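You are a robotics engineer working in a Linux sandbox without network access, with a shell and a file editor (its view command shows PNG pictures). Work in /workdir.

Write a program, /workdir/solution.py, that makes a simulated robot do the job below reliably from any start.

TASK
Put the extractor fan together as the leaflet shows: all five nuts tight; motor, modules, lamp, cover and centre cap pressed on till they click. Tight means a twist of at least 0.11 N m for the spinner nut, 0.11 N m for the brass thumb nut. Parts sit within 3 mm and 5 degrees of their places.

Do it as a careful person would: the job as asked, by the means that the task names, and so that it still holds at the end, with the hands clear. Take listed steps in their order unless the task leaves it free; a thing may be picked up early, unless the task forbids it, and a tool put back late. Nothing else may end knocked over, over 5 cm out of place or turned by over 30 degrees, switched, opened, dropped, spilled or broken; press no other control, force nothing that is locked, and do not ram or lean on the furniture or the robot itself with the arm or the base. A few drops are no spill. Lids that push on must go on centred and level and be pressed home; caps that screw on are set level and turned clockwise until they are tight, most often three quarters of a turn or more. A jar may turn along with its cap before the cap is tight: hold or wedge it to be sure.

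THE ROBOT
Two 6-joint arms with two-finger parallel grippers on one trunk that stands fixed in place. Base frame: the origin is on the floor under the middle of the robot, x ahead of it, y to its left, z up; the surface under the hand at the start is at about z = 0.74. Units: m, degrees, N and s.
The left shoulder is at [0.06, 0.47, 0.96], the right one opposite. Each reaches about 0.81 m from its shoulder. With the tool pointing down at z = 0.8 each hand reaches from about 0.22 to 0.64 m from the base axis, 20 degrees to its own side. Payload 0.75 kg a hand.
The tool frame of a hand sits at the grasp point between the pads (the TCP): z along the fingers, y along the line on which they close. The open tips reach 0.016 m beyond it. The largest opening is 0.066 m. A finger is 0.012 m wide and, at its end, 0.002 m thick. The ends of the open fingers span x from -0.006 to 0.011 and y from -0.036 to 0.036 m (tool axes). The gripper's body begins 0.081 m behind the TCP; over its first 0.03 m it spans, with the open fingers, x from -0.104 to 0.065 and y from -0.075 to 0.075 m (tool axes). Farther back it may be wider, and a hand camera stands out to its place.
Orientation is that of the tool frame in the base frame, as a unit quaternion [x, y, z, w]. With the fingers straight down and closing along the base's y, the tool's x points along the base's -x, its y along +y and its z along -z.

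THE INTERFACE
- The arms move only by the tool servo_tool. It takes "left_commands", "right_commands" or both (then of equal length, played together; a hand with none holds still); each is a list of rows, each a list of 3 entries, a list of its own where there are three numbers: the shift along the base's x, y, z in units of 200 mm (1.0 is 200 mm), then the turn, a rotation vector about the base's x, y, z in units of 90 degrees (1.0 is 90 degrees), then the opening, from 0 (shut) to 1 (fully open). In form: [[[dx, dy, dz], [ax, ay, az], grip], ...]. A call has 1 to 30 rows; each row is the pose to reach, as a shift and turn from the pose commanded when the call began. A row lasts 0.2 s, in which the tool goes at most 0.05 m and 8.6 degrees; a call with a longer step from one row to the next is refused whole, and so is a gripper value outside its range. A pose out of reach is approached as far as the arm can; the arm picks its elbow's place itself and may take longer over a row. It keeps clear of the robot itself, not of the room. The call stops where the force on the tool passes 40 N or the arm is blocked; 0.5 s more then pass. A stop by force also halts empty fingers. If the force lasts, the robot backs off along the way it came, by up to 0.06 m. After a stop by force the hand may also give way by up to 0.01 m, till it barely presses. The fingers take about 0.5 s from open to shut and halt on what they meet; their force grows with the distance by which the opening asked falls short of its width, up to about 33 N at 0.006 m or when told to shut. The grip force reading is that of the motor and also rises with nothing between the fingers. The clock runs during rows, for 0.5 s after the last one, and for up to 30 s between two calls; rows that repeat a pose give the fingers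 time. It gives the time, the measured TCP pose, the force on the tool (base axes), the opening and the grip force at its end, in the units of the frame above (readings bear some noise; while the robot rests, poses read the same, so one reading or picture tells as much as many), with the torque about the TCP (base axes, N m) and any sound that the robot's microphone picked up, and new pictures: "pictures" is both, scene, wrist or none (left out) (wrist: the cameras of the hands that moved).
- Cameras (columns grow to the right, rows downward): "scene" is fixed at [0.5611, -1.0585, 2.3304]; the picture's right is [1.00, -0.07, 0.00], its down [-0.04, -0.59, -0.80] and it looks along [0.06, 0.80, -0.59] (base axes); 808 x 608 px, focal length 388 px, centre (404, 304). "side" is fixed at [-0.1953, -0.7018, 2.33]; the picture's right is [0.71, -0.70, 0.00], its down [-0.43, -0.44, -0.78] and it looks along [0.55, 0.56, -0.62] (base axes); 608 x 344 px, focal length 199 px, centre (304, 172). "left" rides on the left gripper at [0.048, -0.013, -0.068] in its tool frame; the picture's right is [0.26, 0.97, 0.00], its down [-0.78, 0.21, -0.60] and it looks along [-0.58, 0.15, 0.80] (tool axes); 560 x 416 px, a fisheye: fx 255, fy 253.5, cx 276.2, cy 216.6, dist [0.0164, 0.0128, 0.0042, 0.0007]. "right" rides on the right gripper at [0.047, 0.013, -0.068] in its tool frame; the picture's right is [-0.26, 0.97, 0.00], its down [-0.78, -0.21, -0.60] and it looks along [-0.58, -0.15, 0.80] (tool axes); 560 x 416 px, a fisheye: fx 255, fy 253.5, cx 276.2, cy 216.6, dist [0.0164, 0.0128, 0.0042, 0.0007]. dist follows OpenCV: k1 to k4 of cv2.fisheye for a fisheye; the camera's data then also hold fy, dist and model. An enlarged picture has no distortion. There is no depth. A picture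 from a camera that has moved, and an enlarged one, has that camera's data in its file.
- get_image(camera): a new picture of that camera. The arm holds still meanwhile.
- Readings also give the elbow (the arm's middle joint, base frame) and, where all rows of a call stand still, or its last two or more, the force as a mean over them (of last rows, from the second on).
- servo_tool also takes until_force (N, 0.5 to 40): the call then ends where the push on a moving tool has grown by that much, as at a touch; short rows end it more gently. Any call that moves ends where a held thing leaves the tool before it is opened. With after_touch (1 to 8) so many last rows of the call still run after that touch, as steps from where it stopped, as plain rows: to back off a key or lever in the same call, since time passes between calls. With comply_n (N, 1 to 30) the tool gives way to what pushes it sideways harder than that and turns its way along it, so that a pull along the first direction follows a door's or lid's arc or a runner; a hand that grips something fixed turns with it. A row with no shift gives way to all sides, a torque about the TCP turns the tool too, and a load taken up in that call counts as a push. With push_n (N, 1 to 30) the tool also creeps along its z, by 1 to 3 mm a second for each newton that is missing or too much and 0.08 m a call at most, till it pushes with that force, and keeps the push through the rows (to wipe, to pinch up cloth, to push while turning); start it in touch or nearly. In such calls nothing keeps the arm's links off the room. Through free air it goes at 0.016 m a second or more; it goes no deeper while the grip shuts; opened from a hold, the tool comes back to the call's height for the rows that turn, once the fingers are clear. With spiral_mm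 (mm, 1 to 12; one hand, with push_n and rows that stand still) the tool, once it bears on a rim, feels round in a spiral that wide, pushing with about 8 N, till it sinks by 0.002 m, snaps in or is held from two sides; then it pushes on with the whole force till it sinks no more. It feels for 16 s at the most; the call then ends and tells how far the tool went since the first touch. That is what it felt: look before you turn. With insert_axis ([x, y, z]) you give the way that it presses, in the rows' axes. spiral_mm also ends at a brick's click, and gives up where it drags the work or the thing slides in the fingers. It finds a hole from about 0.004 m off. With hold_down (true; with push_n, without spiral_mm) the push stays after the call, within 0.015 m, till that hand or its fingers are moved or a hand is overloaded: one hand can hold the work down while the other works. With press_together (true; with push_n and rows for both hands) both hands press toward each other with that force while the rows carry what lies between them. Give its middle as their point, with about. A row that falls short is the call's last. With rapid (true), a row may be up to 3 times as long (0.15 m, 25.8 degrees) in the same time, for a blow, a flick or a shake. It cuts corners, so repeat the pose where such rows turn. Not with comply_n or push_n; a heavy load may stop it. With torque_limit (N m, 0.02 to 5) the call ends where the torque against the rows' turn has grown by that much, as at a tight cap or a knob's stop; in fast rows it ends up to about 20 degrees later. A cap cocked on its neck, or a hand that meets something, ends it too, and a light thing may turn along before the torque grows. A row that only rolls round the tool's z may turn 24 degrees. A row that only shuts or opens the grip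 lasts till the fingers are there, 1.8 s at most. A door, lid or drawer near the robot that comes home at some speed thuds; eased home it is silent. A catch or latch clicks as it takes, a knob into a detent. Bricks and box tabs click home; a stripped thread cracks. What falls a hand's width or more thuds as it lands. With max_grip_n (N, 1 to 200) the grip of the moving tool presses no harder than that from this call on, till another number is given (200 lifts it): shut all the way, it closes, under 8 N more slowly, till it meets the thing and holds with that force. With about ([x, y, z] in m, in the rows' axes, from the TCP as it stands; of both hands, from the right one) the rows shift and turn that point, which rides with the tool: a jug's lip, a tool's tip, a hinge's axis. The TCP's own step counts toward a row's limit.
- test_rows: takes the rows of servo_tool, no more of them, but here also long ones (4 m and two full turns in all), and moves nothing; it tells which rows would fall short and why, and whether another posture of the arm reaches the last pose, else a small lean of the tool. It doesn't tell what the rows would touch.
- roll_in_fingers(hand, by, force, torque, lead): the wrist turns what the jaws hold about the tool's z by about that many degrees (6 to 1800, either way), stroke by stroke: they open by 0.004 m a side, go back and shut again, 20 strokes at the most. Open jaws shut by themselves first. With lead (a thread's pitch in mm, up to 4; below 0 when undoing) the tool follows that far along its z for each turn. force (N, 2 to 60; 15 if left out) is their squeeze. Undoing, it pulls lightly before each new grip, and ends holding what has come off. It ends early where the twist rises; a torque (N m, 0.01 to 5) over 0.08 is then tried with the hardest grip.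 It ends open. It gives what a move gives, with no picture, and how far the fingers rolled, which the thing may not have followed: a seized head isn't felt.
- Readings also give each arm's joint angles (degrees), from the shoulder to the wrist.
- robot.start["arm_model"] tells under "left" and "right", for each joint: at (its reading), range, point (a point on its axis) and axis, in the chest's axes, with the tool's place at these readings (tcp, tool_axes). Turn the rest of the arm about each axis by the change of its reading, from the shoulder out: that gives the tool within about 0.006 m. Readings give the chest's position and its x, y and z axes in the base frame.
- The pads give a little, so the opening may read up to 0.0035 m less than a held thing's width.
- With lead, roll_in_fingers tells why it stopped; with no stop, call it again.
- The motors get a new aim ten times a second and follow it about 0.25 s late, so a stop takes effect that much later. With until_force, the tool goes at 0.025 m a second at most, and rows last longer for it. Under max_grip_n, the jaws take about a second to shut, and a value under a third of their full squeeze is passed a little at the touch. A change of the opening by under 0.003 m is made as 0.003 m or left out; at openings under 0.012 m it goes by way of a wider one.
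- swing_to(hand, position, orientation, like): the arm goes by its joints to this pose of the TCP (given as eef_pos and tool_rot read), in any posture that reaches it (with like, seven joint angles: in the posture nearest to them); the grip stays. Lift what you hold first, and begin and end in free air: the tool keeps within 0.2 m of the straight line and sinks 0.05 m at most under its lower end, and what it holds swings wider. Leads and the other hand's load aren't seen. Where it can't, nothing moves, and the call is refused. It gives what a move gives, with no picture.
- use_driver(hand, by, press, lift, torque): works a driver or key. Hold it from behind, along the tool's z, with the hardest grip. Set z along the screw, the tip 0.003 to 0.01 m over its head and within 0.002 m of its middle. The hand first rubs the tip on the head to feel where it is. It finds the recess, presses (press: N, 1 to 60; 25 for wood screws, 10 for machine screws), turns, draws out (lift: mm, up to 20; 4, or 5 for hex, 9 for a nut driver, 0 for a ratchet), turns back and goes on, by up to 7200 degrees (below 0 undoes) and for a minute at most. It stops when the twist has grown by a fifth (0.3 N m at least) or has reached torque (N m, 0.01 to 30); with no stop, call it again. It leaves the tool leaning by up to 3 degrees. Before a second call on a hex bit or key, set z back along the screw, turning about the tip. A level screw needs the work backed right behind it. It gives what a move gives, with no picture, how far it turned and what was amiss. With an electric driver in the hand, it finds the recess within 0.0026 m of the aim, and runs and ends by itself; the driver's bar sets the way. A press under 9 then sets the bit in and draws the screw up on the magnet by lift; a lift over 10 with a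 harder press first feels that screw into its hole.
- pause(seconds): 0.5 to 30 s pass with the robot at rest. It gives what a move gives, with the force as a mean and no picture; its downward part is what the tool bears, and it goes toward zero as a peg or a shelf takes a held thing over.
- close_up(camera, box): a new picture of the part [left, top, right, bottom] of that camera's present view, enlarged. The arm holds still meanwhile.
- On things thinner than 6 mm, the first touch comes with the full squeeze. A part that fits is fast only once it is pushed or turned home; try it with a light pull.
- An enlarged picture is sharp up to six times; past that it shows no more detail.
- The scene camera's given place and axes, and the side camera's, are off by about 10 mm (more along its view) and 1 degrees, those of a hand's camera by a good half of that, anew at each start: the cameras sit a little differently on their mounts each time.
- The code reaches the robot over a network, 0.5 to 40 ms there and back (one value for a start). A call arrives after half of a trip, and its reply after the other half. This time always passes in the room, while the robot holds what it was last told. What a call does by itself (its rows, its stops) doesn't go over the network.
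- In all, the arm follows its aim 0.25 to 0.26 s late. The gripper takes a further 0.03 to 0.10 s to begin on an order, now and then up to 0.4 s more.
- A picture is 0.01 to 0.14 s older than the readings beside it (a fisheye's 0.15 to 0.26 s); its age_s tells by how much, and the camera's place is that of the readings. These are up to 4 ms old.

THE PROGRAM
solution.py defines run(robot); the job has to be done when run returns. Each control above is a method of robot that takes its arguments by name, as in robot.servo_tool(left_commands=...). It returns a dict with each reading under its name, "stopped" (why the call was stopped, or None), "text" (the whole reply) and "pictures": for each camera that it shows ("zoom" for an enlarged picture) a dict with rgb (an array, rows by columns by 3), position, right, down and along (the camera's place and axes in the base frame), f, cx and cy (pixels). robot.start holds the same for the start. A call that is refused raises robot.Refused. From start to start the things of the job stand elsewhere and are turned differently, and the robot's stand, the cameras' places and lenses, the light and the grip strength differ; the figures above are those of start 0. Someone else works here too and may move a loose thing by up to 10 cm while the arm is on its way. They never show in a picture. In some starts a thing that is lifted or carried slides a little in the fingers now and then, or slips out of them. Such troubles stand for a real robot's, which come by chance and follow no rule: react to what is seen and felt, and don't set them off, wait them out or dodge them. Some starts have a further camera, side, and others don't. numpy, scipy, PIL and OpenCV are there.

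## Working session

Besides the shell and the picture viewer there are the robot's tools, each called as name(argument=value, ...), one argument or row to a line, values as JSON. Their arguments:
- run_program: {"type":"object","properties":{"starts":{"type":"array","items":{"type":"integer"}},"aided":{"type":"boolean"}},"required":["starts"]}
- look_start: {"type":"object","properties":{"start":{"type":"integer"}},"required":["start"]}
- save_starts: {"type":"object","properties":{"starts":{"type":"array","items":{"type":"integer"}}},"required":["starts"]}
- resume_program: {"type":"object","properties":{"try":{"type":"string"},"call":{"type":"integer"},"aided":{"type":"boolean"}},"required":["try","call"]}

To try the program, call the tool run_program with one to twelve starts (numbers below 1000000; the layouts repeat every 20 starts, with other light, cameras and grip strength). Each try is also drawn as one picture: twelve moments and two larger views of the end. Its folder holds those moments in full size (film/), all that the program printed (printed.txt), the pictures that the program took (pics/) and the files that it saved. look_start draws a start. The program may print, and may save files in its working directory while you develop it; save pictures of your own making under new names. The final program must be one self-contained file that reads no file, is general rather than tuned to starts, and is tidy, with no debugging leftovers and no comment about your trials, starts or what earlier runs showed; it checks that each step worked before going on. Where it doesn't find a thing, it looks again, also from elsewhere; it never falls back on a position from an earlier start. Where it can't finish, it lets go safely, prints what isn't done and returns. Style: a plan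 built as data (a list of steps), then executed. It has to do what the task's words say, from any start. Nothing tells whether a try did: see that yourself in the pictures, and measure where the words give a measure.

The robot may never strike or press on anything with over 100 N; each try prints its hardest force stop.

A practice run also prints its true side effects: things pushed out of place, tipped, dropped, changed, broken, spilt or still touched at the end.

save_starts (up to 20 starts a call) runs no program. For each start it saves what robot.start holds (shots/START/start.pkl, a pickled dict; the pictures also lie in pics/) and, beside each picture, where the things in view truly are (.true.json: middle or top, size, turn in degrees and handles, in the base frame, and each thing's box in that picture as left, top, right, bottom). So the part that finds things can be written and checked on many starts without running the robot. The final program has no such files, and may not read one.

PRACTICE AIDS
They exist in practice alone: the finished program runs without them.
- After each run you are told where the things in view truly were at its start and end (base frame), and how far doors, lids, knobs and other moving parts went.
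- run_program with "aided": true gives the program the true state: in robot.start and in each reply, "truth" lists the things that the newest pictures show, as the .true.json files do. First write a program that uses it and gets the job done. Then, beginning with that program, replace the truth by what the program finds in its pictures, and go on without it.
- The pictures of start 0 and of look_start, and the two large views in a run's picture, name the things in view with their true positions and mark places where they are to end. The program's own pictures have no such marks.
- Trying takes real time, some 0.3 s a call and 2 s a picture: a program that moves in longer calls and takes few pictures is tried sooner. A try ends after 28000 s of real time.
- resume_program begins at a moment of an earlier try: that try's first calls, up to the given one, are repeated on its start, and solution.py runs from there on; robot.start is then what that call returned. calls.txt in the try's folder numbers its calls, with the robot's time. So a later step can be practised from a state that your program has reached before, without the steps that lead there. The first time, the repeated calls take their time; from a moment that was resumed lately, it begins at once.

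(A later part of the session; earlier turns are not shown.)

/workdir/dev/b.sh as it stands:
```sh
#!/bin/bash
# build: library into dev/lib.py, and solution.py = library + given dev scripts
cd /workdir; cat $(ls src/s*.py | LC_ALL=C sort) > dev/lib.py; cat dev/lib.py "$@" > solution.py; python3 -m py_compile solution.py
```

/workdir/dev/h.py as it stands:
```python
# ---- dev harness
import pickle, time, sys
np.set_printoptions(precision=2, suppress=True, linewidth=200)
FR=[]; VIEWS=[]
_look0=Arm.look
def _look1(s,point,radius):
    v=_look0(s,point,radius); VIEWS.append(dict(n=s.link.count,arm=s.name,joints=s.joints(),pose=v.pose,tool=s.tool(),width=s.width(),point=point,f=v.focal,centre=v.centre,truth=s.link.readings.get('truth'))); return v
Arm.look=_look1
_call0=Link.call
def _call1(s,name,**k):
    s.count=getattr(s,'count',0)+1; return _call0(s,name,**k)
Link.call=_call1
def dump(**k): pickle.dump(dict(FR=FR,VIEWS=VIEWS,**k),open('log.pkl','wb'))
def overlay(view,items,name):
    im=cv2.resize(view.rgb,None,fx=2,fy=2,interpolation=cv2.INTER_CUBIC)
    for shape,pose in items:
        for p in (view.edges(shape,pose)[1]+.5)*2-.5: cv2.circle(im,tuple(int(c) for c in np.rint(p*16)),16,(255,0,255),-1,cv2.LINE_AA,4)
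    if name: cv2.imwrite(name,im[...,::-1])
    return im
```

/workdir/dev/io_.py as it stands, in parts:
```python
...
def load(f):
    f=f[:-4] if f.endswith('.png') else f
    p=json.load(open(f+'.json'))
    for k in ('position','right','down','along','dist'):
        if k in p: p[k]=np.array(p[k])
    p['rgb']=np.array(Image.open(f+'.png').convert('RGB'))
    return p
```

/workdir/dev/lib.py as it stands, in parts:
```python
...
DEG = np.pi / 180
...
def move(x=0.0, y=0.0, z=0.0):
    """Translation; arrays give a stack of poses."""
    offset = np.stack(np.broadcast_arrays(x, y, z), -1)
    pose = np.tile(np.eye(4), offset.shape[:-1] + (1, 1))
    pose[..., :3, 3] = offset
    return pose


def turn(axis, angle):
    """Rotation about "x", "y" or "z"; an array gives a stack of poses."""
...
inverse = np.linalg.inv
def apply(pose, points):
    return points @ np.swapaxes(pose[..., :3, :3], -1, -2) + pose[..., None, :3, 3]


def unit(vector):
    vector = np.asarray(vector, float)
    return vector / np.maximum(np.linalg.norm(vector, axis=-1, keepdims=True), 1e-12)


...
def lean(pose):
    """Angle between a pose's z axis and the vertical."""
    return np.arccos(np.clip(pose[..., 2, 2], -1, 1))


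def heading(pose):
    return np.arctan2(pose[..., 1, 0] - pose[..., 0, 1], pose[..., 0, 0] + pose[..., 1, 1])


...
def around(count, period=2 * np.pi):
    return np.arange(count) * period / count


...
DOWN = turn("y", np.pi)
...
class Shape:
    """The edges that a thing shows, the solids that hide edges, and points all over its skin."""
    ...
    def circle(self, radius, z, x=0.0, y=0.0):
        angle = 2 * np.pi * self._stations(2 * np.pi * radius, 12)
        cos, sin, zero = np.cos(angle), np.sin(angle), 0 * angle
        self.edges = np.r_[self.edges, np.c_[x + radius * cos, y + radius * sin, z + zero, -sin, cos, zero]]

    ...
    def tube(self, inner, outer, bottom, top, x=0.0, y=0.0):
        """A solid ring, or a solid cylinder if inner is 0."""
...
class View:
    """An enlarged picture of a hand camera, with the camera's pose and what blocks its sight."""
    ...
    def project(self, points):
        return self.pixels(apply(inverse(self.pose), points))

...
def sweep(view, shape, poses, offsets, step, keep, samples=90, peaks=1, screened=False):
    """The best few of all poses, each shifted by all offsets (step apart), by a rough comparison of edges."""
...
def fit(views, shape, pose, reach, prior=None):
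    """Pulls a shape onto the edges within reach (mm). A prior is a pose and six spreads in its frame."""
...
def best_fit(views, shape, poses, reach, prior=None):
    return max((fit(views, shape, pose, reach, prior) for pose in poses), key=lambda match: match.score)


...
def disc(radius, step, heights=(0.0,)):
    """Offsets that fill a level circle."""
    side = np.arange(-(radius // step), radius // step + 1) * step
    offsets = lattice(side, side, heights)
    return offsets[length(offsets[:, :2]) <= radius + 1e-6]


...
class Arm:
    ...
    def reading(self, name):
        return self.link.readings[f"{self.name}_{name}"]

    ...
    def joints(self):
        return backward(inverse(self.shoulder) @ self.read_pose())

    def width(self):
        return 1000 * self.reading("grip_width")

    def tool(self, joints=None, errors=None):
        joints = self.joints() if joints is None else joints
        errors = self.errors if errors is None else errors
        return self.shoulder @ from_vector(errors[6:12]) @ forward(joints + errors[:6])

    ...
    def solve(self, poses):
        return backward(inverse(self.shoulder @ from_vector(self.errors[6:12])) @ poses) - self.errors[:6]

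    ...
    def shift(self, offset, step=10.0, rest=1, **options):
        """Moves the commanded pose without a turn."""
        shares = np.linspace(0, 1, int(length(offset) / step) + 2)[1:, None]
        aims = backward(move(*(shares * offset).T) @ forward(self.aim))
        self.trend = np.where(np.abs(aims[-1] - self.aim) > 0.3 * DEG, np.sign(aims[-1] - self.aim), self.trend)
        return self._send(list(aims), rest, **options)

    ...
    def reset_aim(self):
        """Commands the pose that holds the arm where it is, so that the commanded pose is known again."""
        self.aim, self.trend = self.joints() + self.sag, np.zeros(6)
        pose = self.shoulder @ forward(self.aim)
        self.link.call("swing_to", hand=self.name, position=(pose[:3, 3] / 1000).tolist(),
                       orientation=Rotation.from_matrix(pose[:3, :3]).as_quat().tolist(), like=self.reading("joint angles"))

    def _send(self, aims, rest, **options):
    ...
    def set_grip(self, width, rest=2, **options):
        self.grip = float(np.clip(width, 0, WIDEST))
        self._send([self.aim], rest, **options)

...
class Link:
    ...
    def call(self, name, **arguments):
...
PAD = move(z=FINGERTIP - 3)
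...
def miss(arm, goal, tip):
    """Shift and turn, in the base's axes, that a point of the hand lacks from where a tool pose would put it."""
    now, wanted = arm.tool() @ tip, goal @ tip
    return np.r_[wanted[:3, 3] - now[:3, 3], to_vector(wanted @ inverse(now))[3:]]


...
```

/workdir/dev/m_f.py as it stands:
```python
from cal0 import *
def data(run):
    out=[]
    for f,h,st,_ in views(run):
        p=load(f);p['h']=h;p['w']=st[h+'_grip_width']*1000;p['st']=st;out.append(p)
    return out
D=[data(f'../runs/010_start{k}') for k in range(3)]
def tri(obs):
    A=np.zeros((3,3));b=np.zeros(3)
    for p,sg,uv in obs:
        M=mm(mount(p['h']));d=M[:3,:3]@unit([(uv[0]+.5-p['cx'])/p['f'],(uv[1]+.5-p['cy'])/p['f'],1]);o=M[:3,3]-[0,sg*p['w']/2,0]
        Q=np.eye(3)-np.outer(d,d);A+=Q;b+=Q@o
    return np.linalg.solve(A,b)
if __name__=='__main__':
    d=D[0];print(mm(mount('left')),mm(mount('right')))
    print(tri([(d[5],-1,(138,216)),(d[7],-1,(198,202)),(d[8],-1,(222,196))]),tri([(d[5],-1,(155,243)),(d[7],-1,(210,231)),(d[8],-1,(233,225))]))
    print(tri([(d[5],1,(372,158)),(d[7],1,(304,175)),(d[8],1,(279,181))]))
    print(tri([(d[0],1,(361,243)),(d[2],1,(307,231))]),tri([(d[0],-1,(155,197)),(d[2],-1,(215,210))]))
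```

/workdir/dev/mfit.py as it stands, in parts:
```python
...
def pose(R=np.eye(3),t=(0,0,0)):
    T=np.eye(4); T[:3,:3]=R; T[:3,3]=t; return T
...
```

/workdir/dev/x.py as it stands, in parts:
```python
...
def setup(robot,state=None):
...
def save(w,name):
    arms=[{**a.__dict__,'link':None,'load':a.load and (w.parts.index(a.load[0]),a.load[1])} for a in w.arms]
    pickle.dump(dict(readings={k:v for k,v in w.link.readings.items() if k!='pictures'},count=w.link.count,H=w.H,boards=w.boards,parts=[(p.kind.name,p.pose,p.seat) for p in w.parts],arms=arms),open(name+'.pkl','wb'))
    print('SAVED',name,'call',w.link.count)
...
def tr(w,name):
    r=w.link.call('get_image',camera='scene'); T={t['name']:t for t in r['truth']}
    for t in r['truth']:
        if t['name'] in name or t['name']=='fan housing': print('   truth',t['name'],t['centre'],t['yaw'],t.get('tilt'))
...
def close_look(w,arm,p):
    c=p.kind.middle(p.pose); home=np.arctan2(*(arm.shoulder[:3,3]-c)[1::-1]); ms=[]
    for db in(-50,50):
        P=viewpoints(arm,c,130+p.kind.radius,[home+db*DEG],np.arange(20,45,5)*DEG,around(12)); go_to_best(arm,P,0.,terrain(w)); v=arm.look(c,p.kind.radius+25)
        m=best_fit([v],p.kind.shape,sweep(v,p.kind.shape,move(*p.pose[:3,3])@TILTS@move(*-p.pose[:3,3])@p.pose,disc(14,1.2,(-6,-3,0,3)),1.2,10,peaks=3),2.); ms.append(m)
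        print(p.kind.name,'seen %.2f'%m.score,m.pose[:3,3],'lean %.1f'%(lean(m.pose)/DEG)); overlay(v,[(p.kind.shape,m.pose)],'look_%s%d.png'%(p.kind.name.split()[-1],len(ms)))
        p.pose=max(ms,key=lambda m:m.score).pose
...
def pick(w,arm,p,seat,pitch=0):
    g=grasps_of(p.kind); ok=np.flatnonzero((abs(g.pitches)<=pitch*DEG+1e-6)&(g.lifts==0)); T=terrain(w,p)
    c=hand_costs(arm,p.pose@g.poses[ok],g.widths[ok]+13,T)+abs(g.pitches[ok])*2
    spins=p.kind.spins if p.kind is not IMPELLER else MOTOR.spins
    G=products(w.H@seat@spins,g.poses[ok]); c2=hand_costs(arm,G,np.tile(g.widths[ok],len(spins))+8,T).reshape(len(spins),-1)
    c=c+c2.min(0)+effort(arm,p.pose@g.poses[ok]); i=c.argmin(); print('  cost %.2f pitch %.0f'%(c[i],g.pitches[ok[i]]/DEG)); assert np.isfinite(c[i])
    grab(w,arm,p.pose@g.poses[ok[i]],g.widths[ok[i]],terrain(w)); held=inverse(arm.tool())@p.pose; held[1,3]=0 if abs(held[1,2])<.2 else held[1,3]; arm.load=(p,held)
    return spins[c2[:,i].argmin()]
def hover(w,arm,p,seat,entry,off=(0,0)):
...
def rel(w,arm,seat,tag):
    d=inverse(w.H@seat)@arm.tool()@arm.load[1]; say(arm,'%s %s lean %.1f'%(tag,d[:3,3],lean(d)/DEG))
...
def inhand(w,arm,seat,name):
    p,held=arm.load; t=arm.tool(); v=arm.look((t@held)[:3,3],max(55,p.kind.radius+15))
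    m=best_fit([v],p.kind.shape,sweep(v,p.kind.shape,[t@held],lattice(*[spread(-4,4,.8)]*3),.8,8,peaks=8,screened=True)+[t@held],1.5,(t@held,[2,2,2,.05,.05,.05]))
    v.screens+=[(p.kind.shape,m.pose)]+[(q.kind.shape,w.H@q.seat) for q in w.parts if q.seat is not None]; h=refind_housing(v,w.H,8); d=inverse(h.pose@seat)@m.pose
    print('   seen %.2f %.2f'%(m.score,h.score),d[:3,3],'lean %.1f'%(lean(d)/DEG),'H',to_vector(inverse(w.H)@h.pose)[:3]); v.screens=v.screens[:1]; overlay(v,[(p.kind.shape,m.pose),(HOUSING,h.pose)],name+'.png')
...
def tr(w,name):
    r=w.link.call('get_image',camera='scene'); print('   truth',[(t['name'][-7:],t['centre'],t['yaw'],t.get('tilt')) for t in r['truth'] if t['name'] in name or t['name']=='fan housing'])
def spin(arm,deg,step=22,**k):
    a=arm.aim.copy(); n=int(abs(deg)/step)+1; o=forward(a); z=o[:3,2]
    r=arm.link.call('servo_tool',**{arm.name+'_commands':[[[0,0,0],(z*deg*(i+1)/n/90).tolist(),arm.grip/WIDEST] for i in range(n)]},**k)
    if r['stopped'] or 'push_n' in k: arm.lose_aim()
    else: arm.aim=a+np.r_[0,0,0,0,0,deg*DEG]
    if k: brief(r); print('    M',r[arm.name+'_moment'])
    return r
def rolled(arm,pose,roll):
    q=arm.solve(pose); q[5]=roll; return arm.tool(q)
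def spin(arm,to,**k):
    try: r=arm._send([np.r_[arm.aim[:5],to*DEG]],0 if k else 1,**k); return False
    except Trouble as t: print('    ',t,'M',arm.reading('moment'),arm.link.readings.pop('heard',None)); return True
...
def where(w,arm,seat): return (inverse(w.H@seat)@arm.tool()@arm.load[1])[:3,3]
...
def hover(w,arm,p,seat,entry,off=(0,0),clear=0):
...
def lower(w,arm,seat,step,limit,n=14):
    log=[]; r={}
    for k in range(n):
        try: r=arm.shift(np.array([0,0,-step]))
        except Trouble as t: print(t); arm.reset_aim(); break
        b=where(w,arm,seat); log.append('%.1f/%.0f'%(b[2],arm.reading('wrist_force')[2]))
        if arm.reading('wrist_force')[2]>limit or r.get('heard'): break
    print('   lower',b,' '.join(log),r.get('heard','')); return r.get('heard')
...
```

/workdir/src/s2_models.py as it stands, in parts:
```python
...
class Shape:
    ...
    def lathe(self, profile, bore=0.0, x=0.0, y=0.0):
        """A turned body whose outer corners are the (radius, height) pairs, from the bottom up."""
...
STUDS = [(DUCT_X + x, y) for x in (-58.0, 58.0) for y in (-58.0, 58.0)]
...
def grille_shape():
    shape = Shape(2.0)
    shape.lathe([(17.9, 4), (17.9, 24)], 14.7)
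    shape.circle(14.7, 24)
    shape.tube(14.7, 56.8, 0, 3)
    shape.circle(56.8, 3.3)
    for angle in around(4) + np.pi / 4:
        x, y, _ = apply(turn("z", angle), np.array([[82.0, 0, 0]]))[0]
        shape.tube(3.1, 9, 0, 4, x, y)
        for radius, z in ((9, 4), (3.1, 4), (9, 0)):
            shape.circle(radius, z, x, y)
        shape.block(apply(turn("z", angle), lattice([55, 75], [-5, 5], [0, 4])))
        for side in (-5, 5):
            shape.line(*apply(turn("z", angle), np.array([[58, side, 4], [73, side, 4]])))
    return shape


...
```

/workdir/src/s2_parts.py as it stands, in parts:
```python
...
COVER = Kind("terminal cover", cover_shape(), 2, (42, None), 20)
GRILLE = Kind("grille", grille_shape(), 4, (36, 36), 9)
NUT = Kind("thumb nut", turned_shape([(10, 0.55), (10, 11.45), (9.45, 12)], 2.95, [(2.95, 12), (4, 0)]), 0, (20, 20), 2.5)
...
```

View /workdir/pics/a.png

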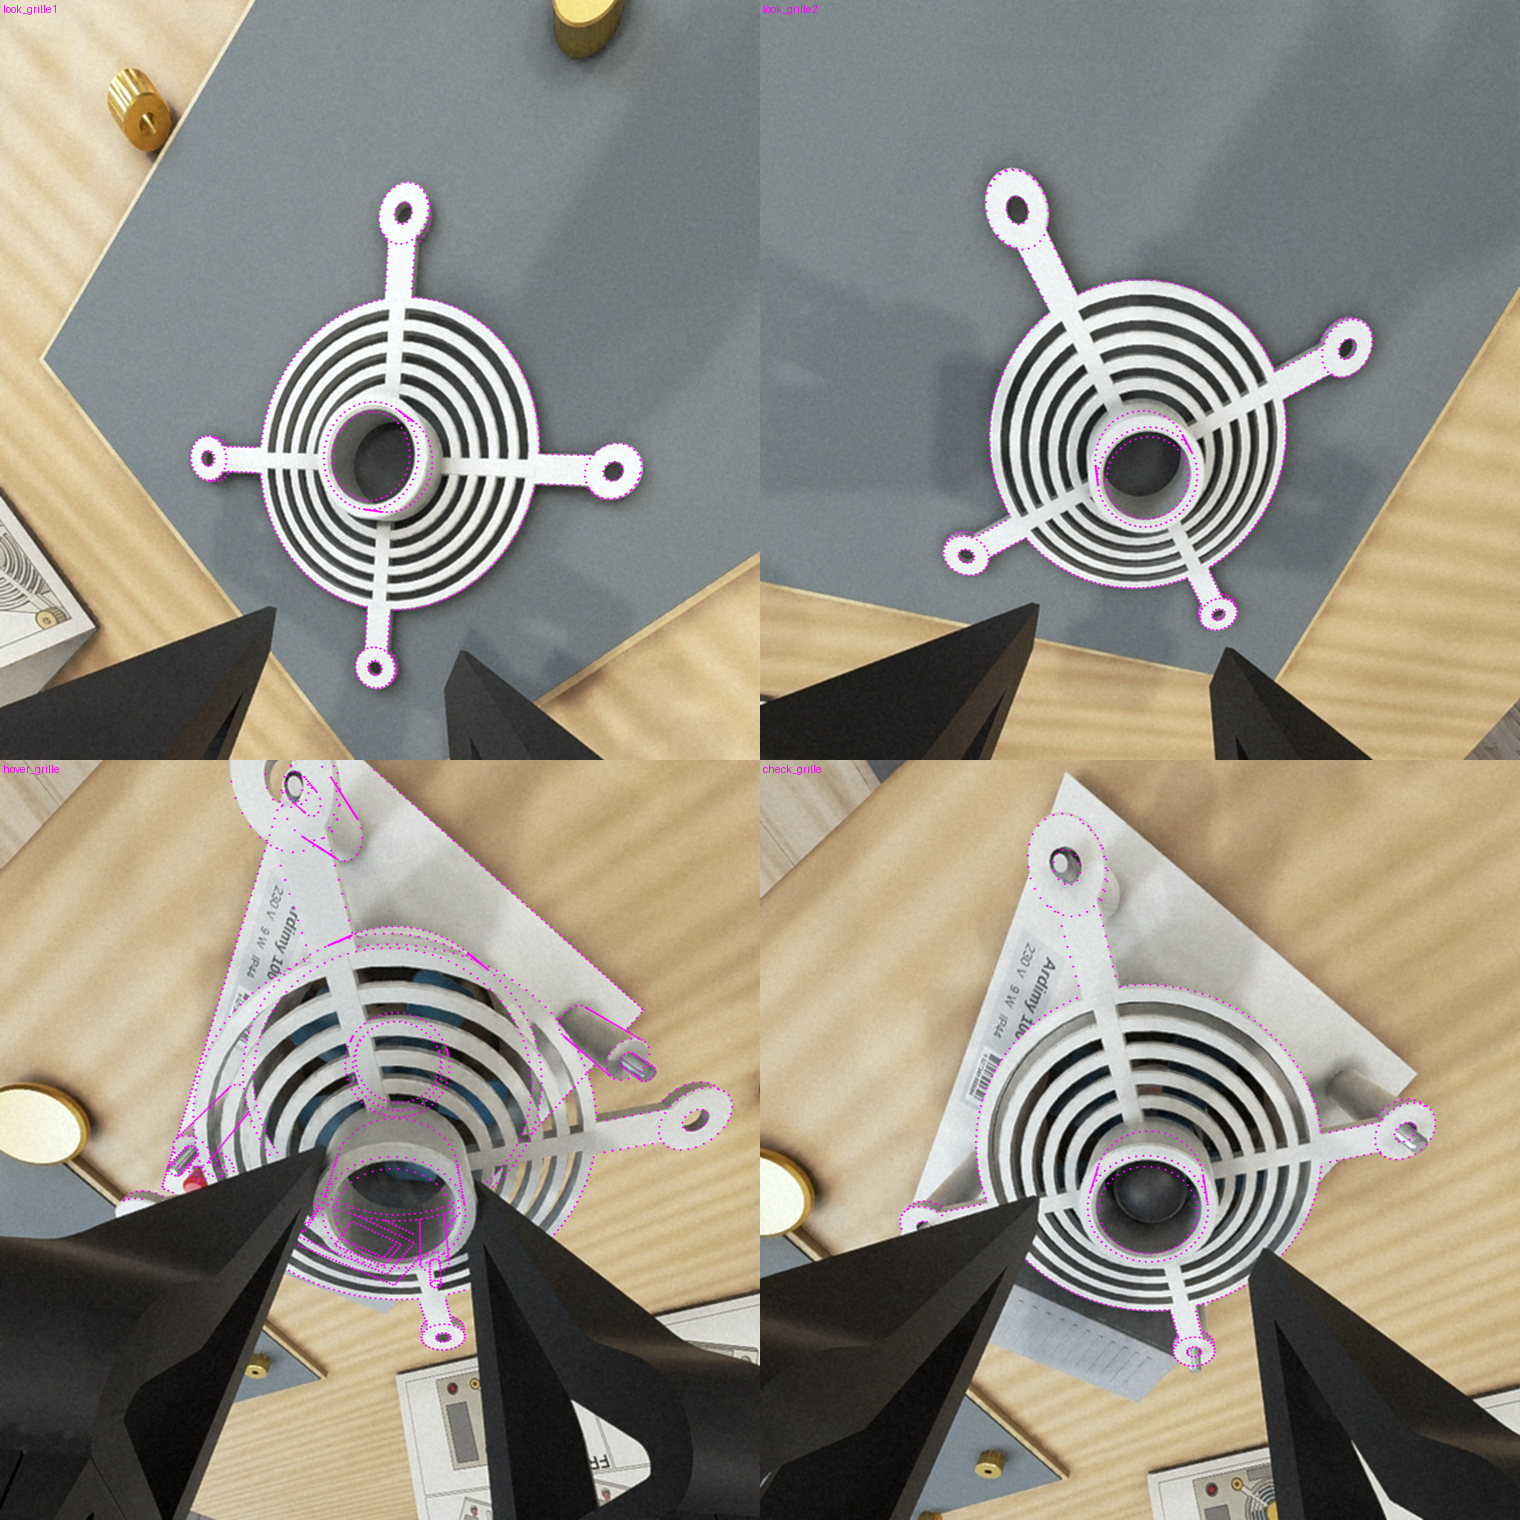

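```bash
cd /workdir; ls runs/037_start0/pics | tail -14; cat runs/037_start0/pics/$(ls runs/037_start0/pics | grep json | tail -1); cat dev/io_.py; cat dev/m_g.py | head -50
```

```text
349_scene.json
349_scene.png
352_zoom.json
352_zoom.png
354_zoom.json
354_zoom.png
356_zoom.json
356_zoom.png
365_zoom.json
365_zoom.png
385_zoom.json
385_zoom.png
386_scene.json
386_scene.png
{"position": [0.5611, -1.0585, 2.3304], "right": [0.9975, -0.0706, 0.0], "down": [-0.0419, -0.5922, -0.8047], "along": [0.0568, 0.8027, -0.5937], "f": 388.4, "cx": 404.0, "cy": 304.0, "age_s": 0.089}import json,numpy as np,cv2,glob,os
from PIL import Image
def load(f):
    f=f[:-4] if f.endswith('.png') else f
    p=json.load(open(f+'.json'))
    for k in ('position','right','down','along','dist'):
        if k in p: p[k]=np.array(p[k])
    p['rgb']=np.array(Image.open(f+'.png').convert('RGB'))
    return p
from m_f import *
from scipy.ndimage import distance_transform_edt as edt, map_coordinates, binary_fill_holes
ZB=-25
def verts(s):
    xa,xc,t,Xa,Xc,yi,Yo=s
    return np.array([[xa,0,16],[xa,t,16],[xc,t,16],[xc,0,16],[Xa,yi,ZB],[Xa,Yo,ZB],[Xc,Yo,ZB],[Xc,yi,ZB]])
for d in D:
    for p in d:
        g=cv2.GaussianBlur(p['rgb'].astype(np.float32).mean(2),(0,0),.6);fg=np.median(g[g<np.percentile(g,25)])
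        big=cv2.resize(g,None,fx=3,fy=3,interpolation=cv2.INTER_CUBIC);m=big<fg+38
        m=cv2.morphologyEx(m.astype(np.uint8),cv2.MORPH_OPEN,np.ones((3,3)))>0;m[-1]=1;m=binary_fill_holes(m)
        p['sd']=((edt(~m)-edt(m))/3).astype(np.float32)
def sil(p,M,s):
    out=[]
    for sg in(1,-1):
        V=(verts(s)+[0,p['w']/2,0])*[1,sg,1];uv=pc(p,app(inv(M),V));hu=cv2.convexHull(uv.astype(np.float32),returnPoints=False).ravel()
        out+=[(sg,a,b) for a,b in zip(hu,np.roll(hu,1)) if min(a,b)<4]
    return out
def pts(p,M,s,E):
    o=[]
    for sg,a,b in E:
        V=(verts(s)+[0,p['w']/2,0])*[1,sg,1];t=np.linspace(.04,.96,3 if max(a,b)<4 else 12)[:,None];o.append(V[a]+t*(V[b]-V[a]))
    return pc(p,app(inv(M),np.vstack(o)))
G=[(k,h) for k in range(3) for h in('left','right')]
def M(x,i): return pose(t=x[7+6*i:][:3])@mm(M0[G[i][1]])@exp6(np.r_[0,0,0,x[7+6*i:][3:6]/100])
x=np.r_[8,-1,1.5,10,-10,1,18,np.zeros(36)];x[7:10]=[11,1,-2];x[13:16]=[-4,4,2]
P=[(i,p) for i,(k,h) in enumerate(G) for p in D[k] if p['h']==h and p['w']>5]
for fs in (30,15,8,4,2,1,1,.5,.5):
    E=[sil(p,M(x,i),x[:7]) for i,p in P]
    def res(x):
        r=[map_coordinates(p['sd'],((pts(p,M(x,i),x[:7],e)+.5)*3-.5)[:,::-1].T,order=1,mode='nearest') for (i,p),e in zip(P,E)]
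        return np.r_[np.concatenate(r),(x[7:].reshape(6,6)/([12]*3+[1.5]*3)).ravel()]
    x=least_squares(res,x,loss='cauchy',f_scale=fs,max_nfev=12,diff_step=None,x_scale=1).x
print(np.median(abs(res(x))),x[:7].round(2));print(x[7:].reshape(6,6).round(2))
ims=[]
for (i,p),e in list(zip(P,E))[0:24:4]:
    im=(255*(p['rgb']/255.)**.55).astype(np.uint8)
    for u in pts(p,M(x,i),x[:7],e): cv2.circle(im,tuple(np.rint(u*16).astype(int)),24,(255,0,255),-1,cv2.LINE_AA,4)
    ims.append(im[100:])
Image.fromarray(np.vstack([np.hstack(ims[:3]),np.hstack(ims[3:])])).save('../pics/a.png');pickle.dump(x,open('/tmp/fx.pkl','wb'))
```

```bash
cd /workdir; cat > dev/m_s.py <<'EOF'
from lib import *
import io_,pickle
np.set_printoptions(precision=2,suppress=True,linewidth=200)
def view(f,arm):
    p=io_.load(f); P=move(*1000*p['position']); P[:3,:3]=Rotation.from_matrix(np.array([p['right'],p['down'],p['along']]).T).as_matrix(); return View(p,P,[])
def response(v,pose,r,z,sel=None):
    a=around(240); pts=np.c_[r*np.cos(a),r*np.sin(a),z+0*a]; px=v.project(apply(pose,pts)); t=unit(v.project(apply(pose,pts+.05*np.c_[-np.sin(a),np.cos(a),0*a]))-px); n=t[:,::-1]*[-1,1]
    f=lambda q: cv2.remap(v.lab[...,0],q.astype(np.float32)[None],None,cv2.INTER_LINEAR)[0]
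    g=f(px+.6*n)-f(px-.6*n); return g
if __name__=='__main__':
  S=Shape(1.5); S.circle(56.8,3.3)
  for a in around(4)+np.pi/4:
    x,y=82*np.cos(a),82*np.sin(a); S.tube(3.1,9,0,4,x,y)
    for r,z in((9,4),(3.1,4),(9,0)): S.circle(r,z,x,y)
  V=[]
  for n in(352,354):
    v=view('../runs/037_start0/pics/%d_zoom'%n,'left'); P=move(486,338,749)@turn('z',177*DEG)
    m=best_fit([v],S,sweep(v,S,P@turn('z',np.arange(-6,7,2)*DEG),disc(30,2,(-12,-6,0,6,12)),2,6),4); m=fit([v],S,m.pose,1); print(m.score,m.pose[:3,3]); V.append((v,m.pose))
  R=np.arange(12,60,.1); 
  for z in (3,4):
    g=np.array([sum(response(v,P,r,z).mean() for v,P in V) for r in R]); print(z,[(round(R[i],1),round(g[i],1)) for i in range(1,len(R)-1) if abs(g[i])>max(abs(g[i-1]),abs(g[i+1]),4)])
  for lo,hi in((13,16.5),(16.5,23)):
   R=np.arange(lo,hi,.1)
   for z in (0,2,20,21,22,22.5,23,23.5,24):
    g=np.array([sum(np.sqrt(abs(response(v,P,r,z))).mean() for v,P in V) for r in R]); print(z,R[g.argmax()].round(1),g.max().round(2),end=' | ')
   print()
EOF
cd dev; python3 m_s.py; cd ..; rm -f pics/a.png; python3 -c "
from PIL import Image
a=[Image.open('runs/037_start0/pics/%d_zoom.png'%n) for n in(352,354,385)]; print(a[0].size)
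W=Image.new('RGB',(1500,500))
for i,(m,c) in enumerate(zip(a,((380,455),(385,465),(390,435)))):
    s=m.size[0]/760; W.paste(m.crop([int((c[0]-90)*s),int((c[1]-90)*s),int((c[0]+90)*s),int((c[1]+90)*s)]).resize((500,500),Image.BICUBIC),(500*i,0))
W.save('pics/a.png')"
```

```text
0.0 [456. 338. 737.]
0.7109069794931473 [502.29 345.   738.04]
3 [(np.float64(21.6), np.float32(-6.1)), (np.float64(24.8), np.float32(17.1)), (np.float64(28.8), np.float32(-19.3)), (np.float64(32.0), np.float32(22.2)), (np.float64(35.8), np.float32(-24.6)), (np.float64(39.0), np.float32(23.2)), (np.float64(42.8), np.float32(-25.4)), (np.float64(46.1), np.float32(23.5)), (np.float64(49.8), np.float32(-25.8)), (np.float64(53.2), np.float32(23.7)), (np.float64(56.8), np.float32(-19.8))]
4 [(np.float64(14.2), np.float32(4.5)), (np.float64(21.7), np.float32(-5.6)), (np.float64(24.9), np.float32(16.7)), (np.float64(28.7), np.float32(-19.6)), (np.float64(31.9), np.float32(24.4)), (np.float64(35.6), np.float32(-24.0)), (np.float64(38.9), np.float32(25.3)), (np.float64(42.6), np.float32(-25.0)), (np.float64(45.9), np.float32(25.4)), (np.float64(49.6), np.float32(-25.4)), (np.float64(53.0), np.float32(25.6)), (np.float64(56.6), np.float32(-19.8))]
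0 15.5 2.44 | 2 15.2 2.44 | 20 15.9 3.81 | 21 16.0 4.48 | 22 15.9 4.8 | 22.5 15.9 4.77 | 23 15.9 4.6 | 23.5 15.9 4.34 | 24 16.0 4.04 | 
0 21.3 2.64 | 2 21.6 2.64 | 20 16.5 3.35 | 21 16.5 3.68 | 22 16.5 3.72 | 22.5 16.5 3.69 | 23 16.5 3.68 | 23.5 16.5 3.7 | 24 16.5 3.71 | 
(560, 560)
```

View /workdir/pics/a.png

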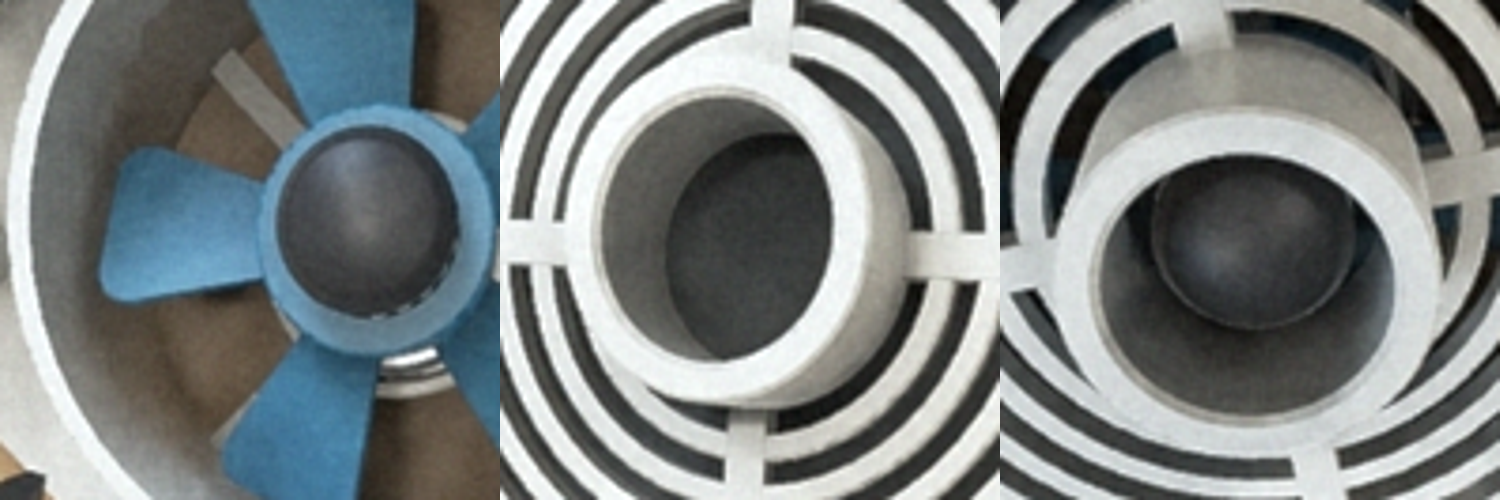

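```bash
cd /workdir/dev; sed -i 's/for n in(352,354)/for n in(354,356)/; s/for z in (3,4):/for z in (3.5,):/; s/((13,16.5),(16.5,23))/((13,17.5),(19,23))/; s/(round(R\[i\],1),round(g\[i\],1))/(float(round(R[i],1)),int(g[i]))/' m_s.py; python3 m_s.py
```

```text
0.7109069794931473 [502.29 345.   738.04]
0.7130364135465793 [509.11 335.05 747.45]
3.5 [(14.5, 9), (21.6, -12), (24.8, 31), (28.8, -39), (31.9, 46), (35.7, -48), (39.0, 47), (42.7, -50), (46.0, 47), (49.7, -51), (53.0, 48), (56.7, -39)]
0 15.6 4.75 | 2 15.2 4.72 | 20 15.9 7.4 | 21 15.9 8.65 | 22 15.9 9.28 | 22.5 15.9 9.23 | 23 15.9 8.91 | 23.5 15.9 8.41 | 24 15.9 7.76 | 
0 21.2 5.32 | 2 21.6 5.33 | 20 22.5 5.59 | 21 21.4 6.15 | 22 21.2 6.89 | 22.5 21.1 7.07 | 23 21.0 7.06 | 23.5 20.9 6.87 | 24 20.8 6.52 | 
```

```bash
cd /workdir; python3 - <<'EOF'
import re
s=open('src/s2_models.py').read()
s=s.replace("""    shape.lathe([(17.9, 4), (17.9, 24)], 14.7)
    shape.circle(14.7, 24)
    shape.tube(14.7, 56.8, 0, 3)
    shape.circle(56.8, 3.3)
""","""    shape.lathe([(21.05, 3.5), (21.05, 22.8)], 15.9)
    shape.tube(15.9, 56.6, 0, 3)
    for radius, z in ((15.9, 22.3), (32, 3.5), (42.65, 3.5), (53, 3.5), (56.65, 3.5)):
        shape.circle(radius, z)
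""")
open('src/s2_models.py','w').write(s)
s=open('src/s2_parts.py').read()
s=s.replace("grille_shape(), 4, (36, 36), 9","grille_shape(), 4, (42, 42), 9")
open('src/s2_parts.py','w').write(s)
EOF
cat >> dev/x.py <<'EOF'
def strokes(w,arm,seat,goal,n=16):
    held=arm.load[1]; w0=arm.width()
    for k in range(n):
        if spin(arm,160,torque_limit=.08): break
        b=where(w,arm,seat); z=miss(arm,goal,PAD)[2]
        q=arm.solve(move(z=-z)@goal); q[5]=arm.aim[5]; arm.trend*=0; arm.grip=w0+9; arm._send([q+arm.sag],2); spin(arm,-160); e=miss(arm,move(z=-z)@goal,PAD)[:3]; arm.set_grip(w0-3.5)
        print('   stroke',k,b,'lean %.1f'%(lean(DOWN@arm.tool())/DEG),'regrip',e,'w %.1f'%arm.width()); 
        if k%3==0: tr(w,['brass thumb nut'][:0])
EOF
cat > dev/e17.py <<'EOF'
def run(robot):
    w=setup(robot,'037_start0/grille'); L,R=w.arms
    p=[q for q in w.parts if q.kind is NUT and q.pose[1,3]>250][0]; seat=move(*STUDS[1],68); close_look(w,L,p); pick(w,L,p,seat)
    seat=seat@turn('z',heading(inverse(w.H@seat)@rolled(L,w.H@seat@inverse(L.load[1]),-160*DEG)@L.load[1]))
    goal=hover(w,L,p,seat,11); save(w,'nut_hover'); lower(w,L,seat,2.,11); inhand(w,L,seat,'nut_on'); strokes(w,L,seat,goal); rel(w,L,seat,'snug'); save(w,'nut_snug'); tr(w,['brass thumb nut'])
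EOF
dev/b.sh dev/h.py dev/x.py dev/e17.py
```

```text
(no output)
```

resume_program(
  try="037_start0",
  call=340,
  aided=true,
)

```text
start 0: the program ran to its end; ended at 608 s after 51 calls; force stops 0; side effects: none; picture: runs/038_start0/film.png
truly, at the start (base frame, m): fan housing middle [0.442, -0.027, 0.779], turned -2.0 degrees; impeller middle [0.349, 0.444, 0.761], turned 164.0 degrees; fan grille middle [0.486, 0.338, 0.761], turned 177.0 degrees; fan motor middle [0.321, 0.216, 0.78], turned -125.0 degrees; spinner nut middle [0.534, 0.189, 0.758], turned 126.0 degrees; timer module middle [0.4, -0.192, 0.764], turned 178.0 degrees; humidity sensor middle [0.322, -0.421, 0.764], turned -19.0 degrees; pilot lamp middle [0.528, -0.367, 0.761], turned 161.0 degrees; terminal cover middle [0.381, -0.351, 0.767], turned -99.0 degrees; brass thumb nut middle [0.354, 0.291, 0.755], turned 48.0 degrees; brass thumb nut middle [0.468, 0.169, 0.75], turned 173.0 degrees; brass thumb nut middle [0.531, -0.23, 0.755], turned 30.0 degrees; brass thumb nut middle [0.577, -0.34, 0.755], turned -90.0 degrees; brass centre cap middle [0.303, -0.175, 0.752], turned 33.0 degrees; fan fittings board middle [0.433, -0.327, 0.744], turned -93.0 degrees; fan parts board middle [0.435, 0.319, 0.744], turned -93.0 degrees
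truly, at the end (base frame, m): fan housing middle [0.376, -0.018, 0.779], turned -59.0 degrees; impeller middle [0.361, 0.009, 0.789], turned 54.0 degrees; fan grille middle [0.36, 0.008, 0.816], turned 121.0 degrees; fan motor middle [0.36, 0.008, 0.778], turned 46.0 degrees; pilot lamp middle [0.366, -0.113, 0.762], turned 1.0 degrees; terminal cover middle [0.433, -0.072, 0.768], turned -59.0 degrees; brass thumb nut middle [0.38, 0.088, 0.815], turned 170.0 degrees; brass thumb nut middle [0.468, 0.169, 0.75], turned 173.0 degrees; brass thumb nut middle [0.577, -0.34, 0.755], turned -90.0 degrees; brass centre cap middle [0.303, -0.175, 0.752], turned 33.0 degrees; fan parts board middle [0.435, 0.319, 0.744], turned -93.0 degrees; fan fittings board middle [0.433, -0.327, 0.744], turned -93.0 degrees; fan leaflet middle [0.732, 0.058, 0.873], turned -95.0 degrees
thumb nut seen 0.53 [347.18 282.26 745.95] lean 18.9
thumb nut seen 0.68 [345.68 286.59 749.33] lean 0.3
  cost 0.88 pitch 0
   grip miss [-1.02  0.36 -0.85] F [3.4, -2.3, 4.9] w 18.1
  hover part 0.67 [ 0.35 -0.08 -0.45] [ 0.24 -0.35  0.  ] housing 0.64 [-1.55  0.33 -3.18] [ 0.37 -0.37 -0.2 ]
   aligned [-0.32  0.65 12.78] lean 0.4 F [6.4, -10.9, 6.3] w 18.1
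SAVED nut_hover call 358
   lower [-0.57  0.98  8.69] 12.6/7 10.9/6 8.7/9 8.7/12 
   seen 0.72 0.63 [-0.59  0.98  8.47] lean 0.5 H [-0.29  0.59 -0.86]
   stroke 0 [-0.55  0.67  7.59] lean 0.7 regrip [0.02 0.97 0.5 ] w 18.6
   truth [('housing', [0.379, -0.02, 0.779], -60.0, 0)]
   stroke 1 [0.46 0.32 6.1 ] lean 0.7 regrip [ 0.36  0.57 -0.07] w 18.6
   stroke 2 [-0.31  0.09  5.89] lean 0.7 regrip [-0.2   0.28 -0.28] w 18.6
   stroke 3 [-0.38  0.06  6.1 ] lean 0.7 regrip [0.24 0.5  0.21] w 18.6
   truth [('housing', [0.379, -0.018, 0.779], -60.0, 0)]
   stroke 4 [-0.27  0.09  5.6 ] lean 0.7 regrip [-0.01  0.87 -0.27] w 18.6
   stroke 5 [-0.96  0.3   5.77] lean 0.8 regrip [-0.06  0.2  -0.22] w 18.9
     the left hand stopped: stopped in row 14 (left hand): the held thing left the tool; the commanded pose is now the measured one M [-0.12, -0.11, -0.01] snap
   snug [-5.22 -1.7   6.09] lean 1.1 F [-0.1, -1.0, -0.8] w 13.8
SAVED nut_snug call 390
   truth [('housing', [0.376, -0.018, 0.779], -59.0, 0), ('umb nut', [0.38, 0.088, 0.815], 170.0, 0), ('umb nut', [0.468, 0.169, 0.75], 173.0, 90), ('umb nut', [0.577, -0.34, 0.755], -90.0, 0)]
```

```bash
cd /workdir; head -c 1500 runs/038_start0/printed.txt
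```

```text
thumb nut seen 0.53 [347.18 282.26 745.95] lean 18.9
thumb nut seen 0.68 [345.68 286.59 749.33] lean 0.3
  cost 0.88 pitch 0
   grip miss [-1.02  0.36 -0.85] F [3.4, -2.3, 4.9] w 18.1
  hover part 0.67 [ 0.35 -0.08 -0.45] [ 0.24 -0.35  0.  ] housing 0.64 [-1.55  0.33 -3.18] [ 0.37 -0.37 -0.2 ]
   aligned [-0.32  0.65 12.78] lean 0.4 F [6.4, -10.9, 6.3] w 18.1
SAVED nut_hover call 358
   lower [-0.57  0.98  8.69] 12.6/7 10.9/6 8.7/9 8.7/12 
   seen 0.72 0.63 [-0.59  0.98  8.47] lean 0.5 H [-0.29  0.59 -0.86]
   stroke 0 [-0.55  0.67  7.59] lean 0.7 regrip [0.02 0.97 0.5 ] w 18.6
   truth [('housing', [0.379, -0.02, 0.779], -60.0, 0)]
   stroke 1 [0.46 0.32 6.1 ] lean 0.7 regrip [ 0.36  0.57 -0.07] w 18.6
   stroke 2 [-0.31  0.09  5.89] lean 0.7 regrip [-0.2   0.28 -0.28] w 18.6
   stroke 3 [-0.38  0.06  6.1 ] lean 0.7 regrip [0.24 0.5  0.21] w 18.6
   truth [('housing', [0.379, -0.018, 0.779], -60.0, 0)]
   stroke 4 [-0.27  0.09  5.6 ] lean 0.7 regrip [-0.01  0.87 -0.27] w 18.6
   stroke 5 [-0.96  0.3   5.77] lean 0.8 regrip [-0.06  0.2  -0.22] w 18.9
     the left hand stopped: stopped in row 14 (left hand): the held thing left the tool; the commanded pose is now the measured one M [-0.12, -0.11, -0.01] snap
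   snug [-5.22 -1.7   6.09] lean 1.1 F [-0.1, -1.0, -0.8] w 13.8
SAVED nut_snug call 390
   truth [('housing', [0.376, -0.018, 0.779], -59.0, 0), ('umb nut', [0.38, 0.088, 0.815], 170.0, 0), ('umb nut', [0.468, 0.169, 0.75], 173.0, 90), ('umb nut', [0.577, -0.34, 0.755], 
```

```bash
cd /workdir; cat >> dev/x.py <<'EOF'
def strokes(w,arm,seat,goal,n=12,push=10):
    held=arm.load[1]; w0=arm.width()
    for k in range(n):
        if spin(arm,160,torque_limit=.08): break
        b=where(w,arm,seat); z=miss(arm,goal,PAD)[2]; F=arm.reading('wrist_force')[2]
        q=arm.solve(move(z=-z)@goal); q[5]=arm.aim[5]; arm.trend*=0; arm.grip=w0+9; arm._send([q+arm.sag],2); spin(arm,-160); e=miss(arm,move(z=-z)@goal,PAD)[:3]; arm.set_grip(w0-3.5); arm.shift(np.array([0,0,-push]),rest=0)
        print('   stroke',k,b,'F',F,'lean %.1f'%(lean(DOWN@arm.tool())/DEG),'regrip',e,'w %.1f'%arm.width()); 
EOF
cat > dev/e18.py <<'EOF'
def run(robot):
    w=setup(robot,'038_start0/nut_hover'); L,R=w.arms; p,held=L.load; seat=move(*STUDS[1],68); seat=seat@turn('z',heading(inverse(w.H@seat)@L.tool()@held)); goal=w.H@seat@inverse(held)
    lower(w,L,seat,2.,11); strokes(w,L,seat,goal); rel(w,L,seat,'snug'); tr(w,['brass thumb nut']); print(L.joints()[5]/DEG)
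    L.reset_aim(); L.set_grip(28); spin(L,-100); L.set_grip(0); L.shift(np.array([0,0,-16.])); save(w,'nut_snug')
    for k in range(14):
        L._send([L.aim+np.r_[0,0,0,0,0,5*DEG]],1); r=w.link.call('get_image',camera='scene'); t=max((t for t in r['truth'] if 'nut' in t['name']),key=lambda t:t['centre'][2]); h=[t for t in r['truth'] if 'housing' in t['name']][0]
        print(k,'%.1f %.2f'%(L.joints()[5]/DEG,(L.aim[5]-L.joints()[5])/DEG),L.reading('moment')[2],L.link.readings.pop('heard',None),t['yaw'],h['yaw'])
EOF
dev/b.sh dev/h.py dev/x.py dev/e18.py
```

```text
(no output)
```

resume_program(
  try="038_start0",
  call=358,
  aided=true,
)

```text
start 0: the program ran to its end; ended at 634 s after 69 calls; force stops 0; side effects: xf grille is still touched; xf nut0 is still touched; picture: runs/039_start0/film.png
truly, at the start (base frame, m): fan housing middle [0.442, -0.027, 0.779], turned -2.0 degrees; impeller middle [0.349, 0.444, 0.761], turned 164.0 degrees; fan grille middle [0.486, 0.338, 0.761], turned 177.0 degrees; fan motor middle [0.321, 0.216, 0.78], turned -125.0 degrees; spinner nut middle [0.534, 0.189, 0.758], turned 126.0 degrees; timer module middle [0.4, -0.192, 0.764], turned 178.0 degrees; humidity sensor middle [0.322, -0.421, 0.764], turned -19.0 degrees; pilot lamp middle [0.528, -0.367, 0.761], turned 161.0 degrees; terminal cover middle [0.381, -0.351, 0.767], turned -99.0 degrees; brass thumb nut middle [0.354, 0.291, 0.755], turned 48.0 degrees; brass thumb nut middle [0.468, 0.169, 0.75], turned 173.0 degrees; brass thumb nut middle [0.531, -0.23, 0.755], turned 30.0 degrees; brass thumb nut middle [0.577, -0.34, 0.755], turned -90.0 degrees; brass centre cap middle [0.303, -0.175, 0.752], turned 33.0 degrees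; fan fittings board middle [0.433, -0.327, 0.744], turned -93.0 degrees; fan parts board middle [0.435, 0.319, 0.744], turned -93.0 degrees
truly, at the end (base frame, m): fan housing middle [0.38, -0.021, 0.779], turned -63.0 degrees; impeller middle [0.368, 0.007, 0.789], turned 50.0 degrees; fan grille middle [0.366, 0.005, 0.816], turned 118.0 degrees; fan motor middle [0.367, 0.005, 0.778], turned 42.0 degrees; spinner nut middle [0.367, 0.005, 0.81], turned -153.0 degrees; pilot lamp middle [0.364, -0.116, 0.762], turned -3.0 degrees; terminal cover middle [0.433, -0.08, 0.768], turned -63.0 degrees; brass thumb nut middle [0.391, 0.083, 0.815], turned 162.0 degrees; brass thumb nut middle [0.468, 0.169, 0.75], turned 173.0 degrees; brass thumb nut middle [0.531, -0.23, 0.755], turned 30.0 degrees; brass thumb nut middle [0.577, -0.34, 0.755], turned -90.0 degrees; brass centre cap middle [0.303, -0.175, 0.752], turned 33.0 degrees; fan parts board middle [0.435, 0.319, 0.744], turned -93.0 degrees; fan fittings board middle [0.433, -0.327, 0.744], turned -93.0 degrees; fan leaflet middle [0.732, 0.058, 0.873], turned -95.0 degrees
   lower [-0.67  1.09  8.69] 12.8/6 10.6/4 8.7/8 8.7/12 
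   stroke 0 [-0.2   0.81  7.8 ] F 7.4 lean 0.8 regrip [-0.29  0.44  1.13] w 18.6
   stroke 1 [-1.78  1.34  4.51] F 10.9 lean 0.6 regrip [-0.2  -0.32 -0.25] w 18.6
   stroke 2 [-1.83  0.89  2.9 ] F 4.8 lean 1.0 regrip [-0.34  0.92 -1.35] w 18.6
   stroke 3 [-2.01  1.54  2.8 ] F 4.3 lean 0.9 regrip [ 0.53 -0.1  -0.19] w 18.6
   stroke 4 [-1.68  0.79  1.52] F 5.6 lean 0.7 regrip [ 0.78  0.27 -0.26] w 18.6
   stroke 5 [-1.56  1.09  0.22] F 5.3 lean 0.7 regrip [ 1.12 -0.01 -0.27] w 19.2
     the left hand stopped: stopped in row 15 (left hand): the torque grew by the amount asked; the commanded pose is now the measured one M [-0.17, -0.13, -0.04] snap
   snug [-3.29  1.29 -0.83] lean 1.4 F [1.3, -0.9, 1.0] w 18.4
   truth [('housing', [0.38, -0.02, 0.779], -61.0, 0), ('umb nut', [0.388, 0.085, 0.815], -142.0, 0), ('umb nut', [0.468, 0.169, 0.75], 173.0, 90), ('umb nut', [0.531, -0.23, 0.755], 30.0, 0), ('umb nut', [0.577, -0.34, 0.755], -90.0, 0)]
126.57247907679631
SAVED nut_snug call 399
0 -95.3 0.16 0.03 None -138.0 -62.0
1 -90.4 0.31 0.06 None -142.0 -62.0
2 -85.5 0.36 0.04 None -147.0 -62.0
3 -80.4 0.28 0.11 None -152.0 -62.0
4 -76.0 0.88 0.21 None -156.0 -62.0
5 -71.2 1.09 0.23 None -161.0 -62.0
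6 -66.0 0.88 0.23 None -166.0 -62.0
7 -61.3 1.17 0.24 None -170.0 -62.0
8 -56.3 1.15 0.26 None -175.0 -62.0
9 -51.1 1.02 0.27 None -179.0 -62.0
10 -46.7 1.60 0.36 None 177.0 -63.0
11 -41.3 1.21 0.25 None 172.0 -63.0
12 -36.1 1.01 0.25 None 167.0 -63.0
13 -31.2 1.13 0.25 None 162.0 -63.0
```

```bash
cd /workdir; cat > dev/e19.py <<'EOF'
def run(robot):
    w=setup(robot,'039_start0/nut_snug'); L,R=w.arms; L.link.readings.pop('heard',None)
    def info(k):
        r=w.link.call('get_image',camera='scene'); t=max((t for t in r['truth'] if 'nut' in t['name']),key=lambda t:t['centre'][2]); h=[t for t in r['truth'] if 'housing' in t['name']][0]; print(k,t['yaw'],t['centre'][2],h['yaw'],L.joints()[5]/DEG)
    for j in range(5):
        log=[]
        for k in range(10):
            L._send([L.aim+np.r_[0,0,0,0,0,5*DEG]],1); log.append('%.2f%s'%(L.reading('moment')[2],L.link.readings.pop('heard','')))
        print(' '.join(log)); info(j)
    log=[]
    for k in range(12):
        L._send([L.aim-np.r_[0,0,0,0,0,3*DEG]],1); log.append('%.2f%s'%(L.reading('moment')[2],L.link.readings.pop('heard','')))
    print(' '.join(log)); info('back')
EOF
dev/b.sh dev/h.py dev/x.py dev/e19.py
```

```text
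(no output)
```

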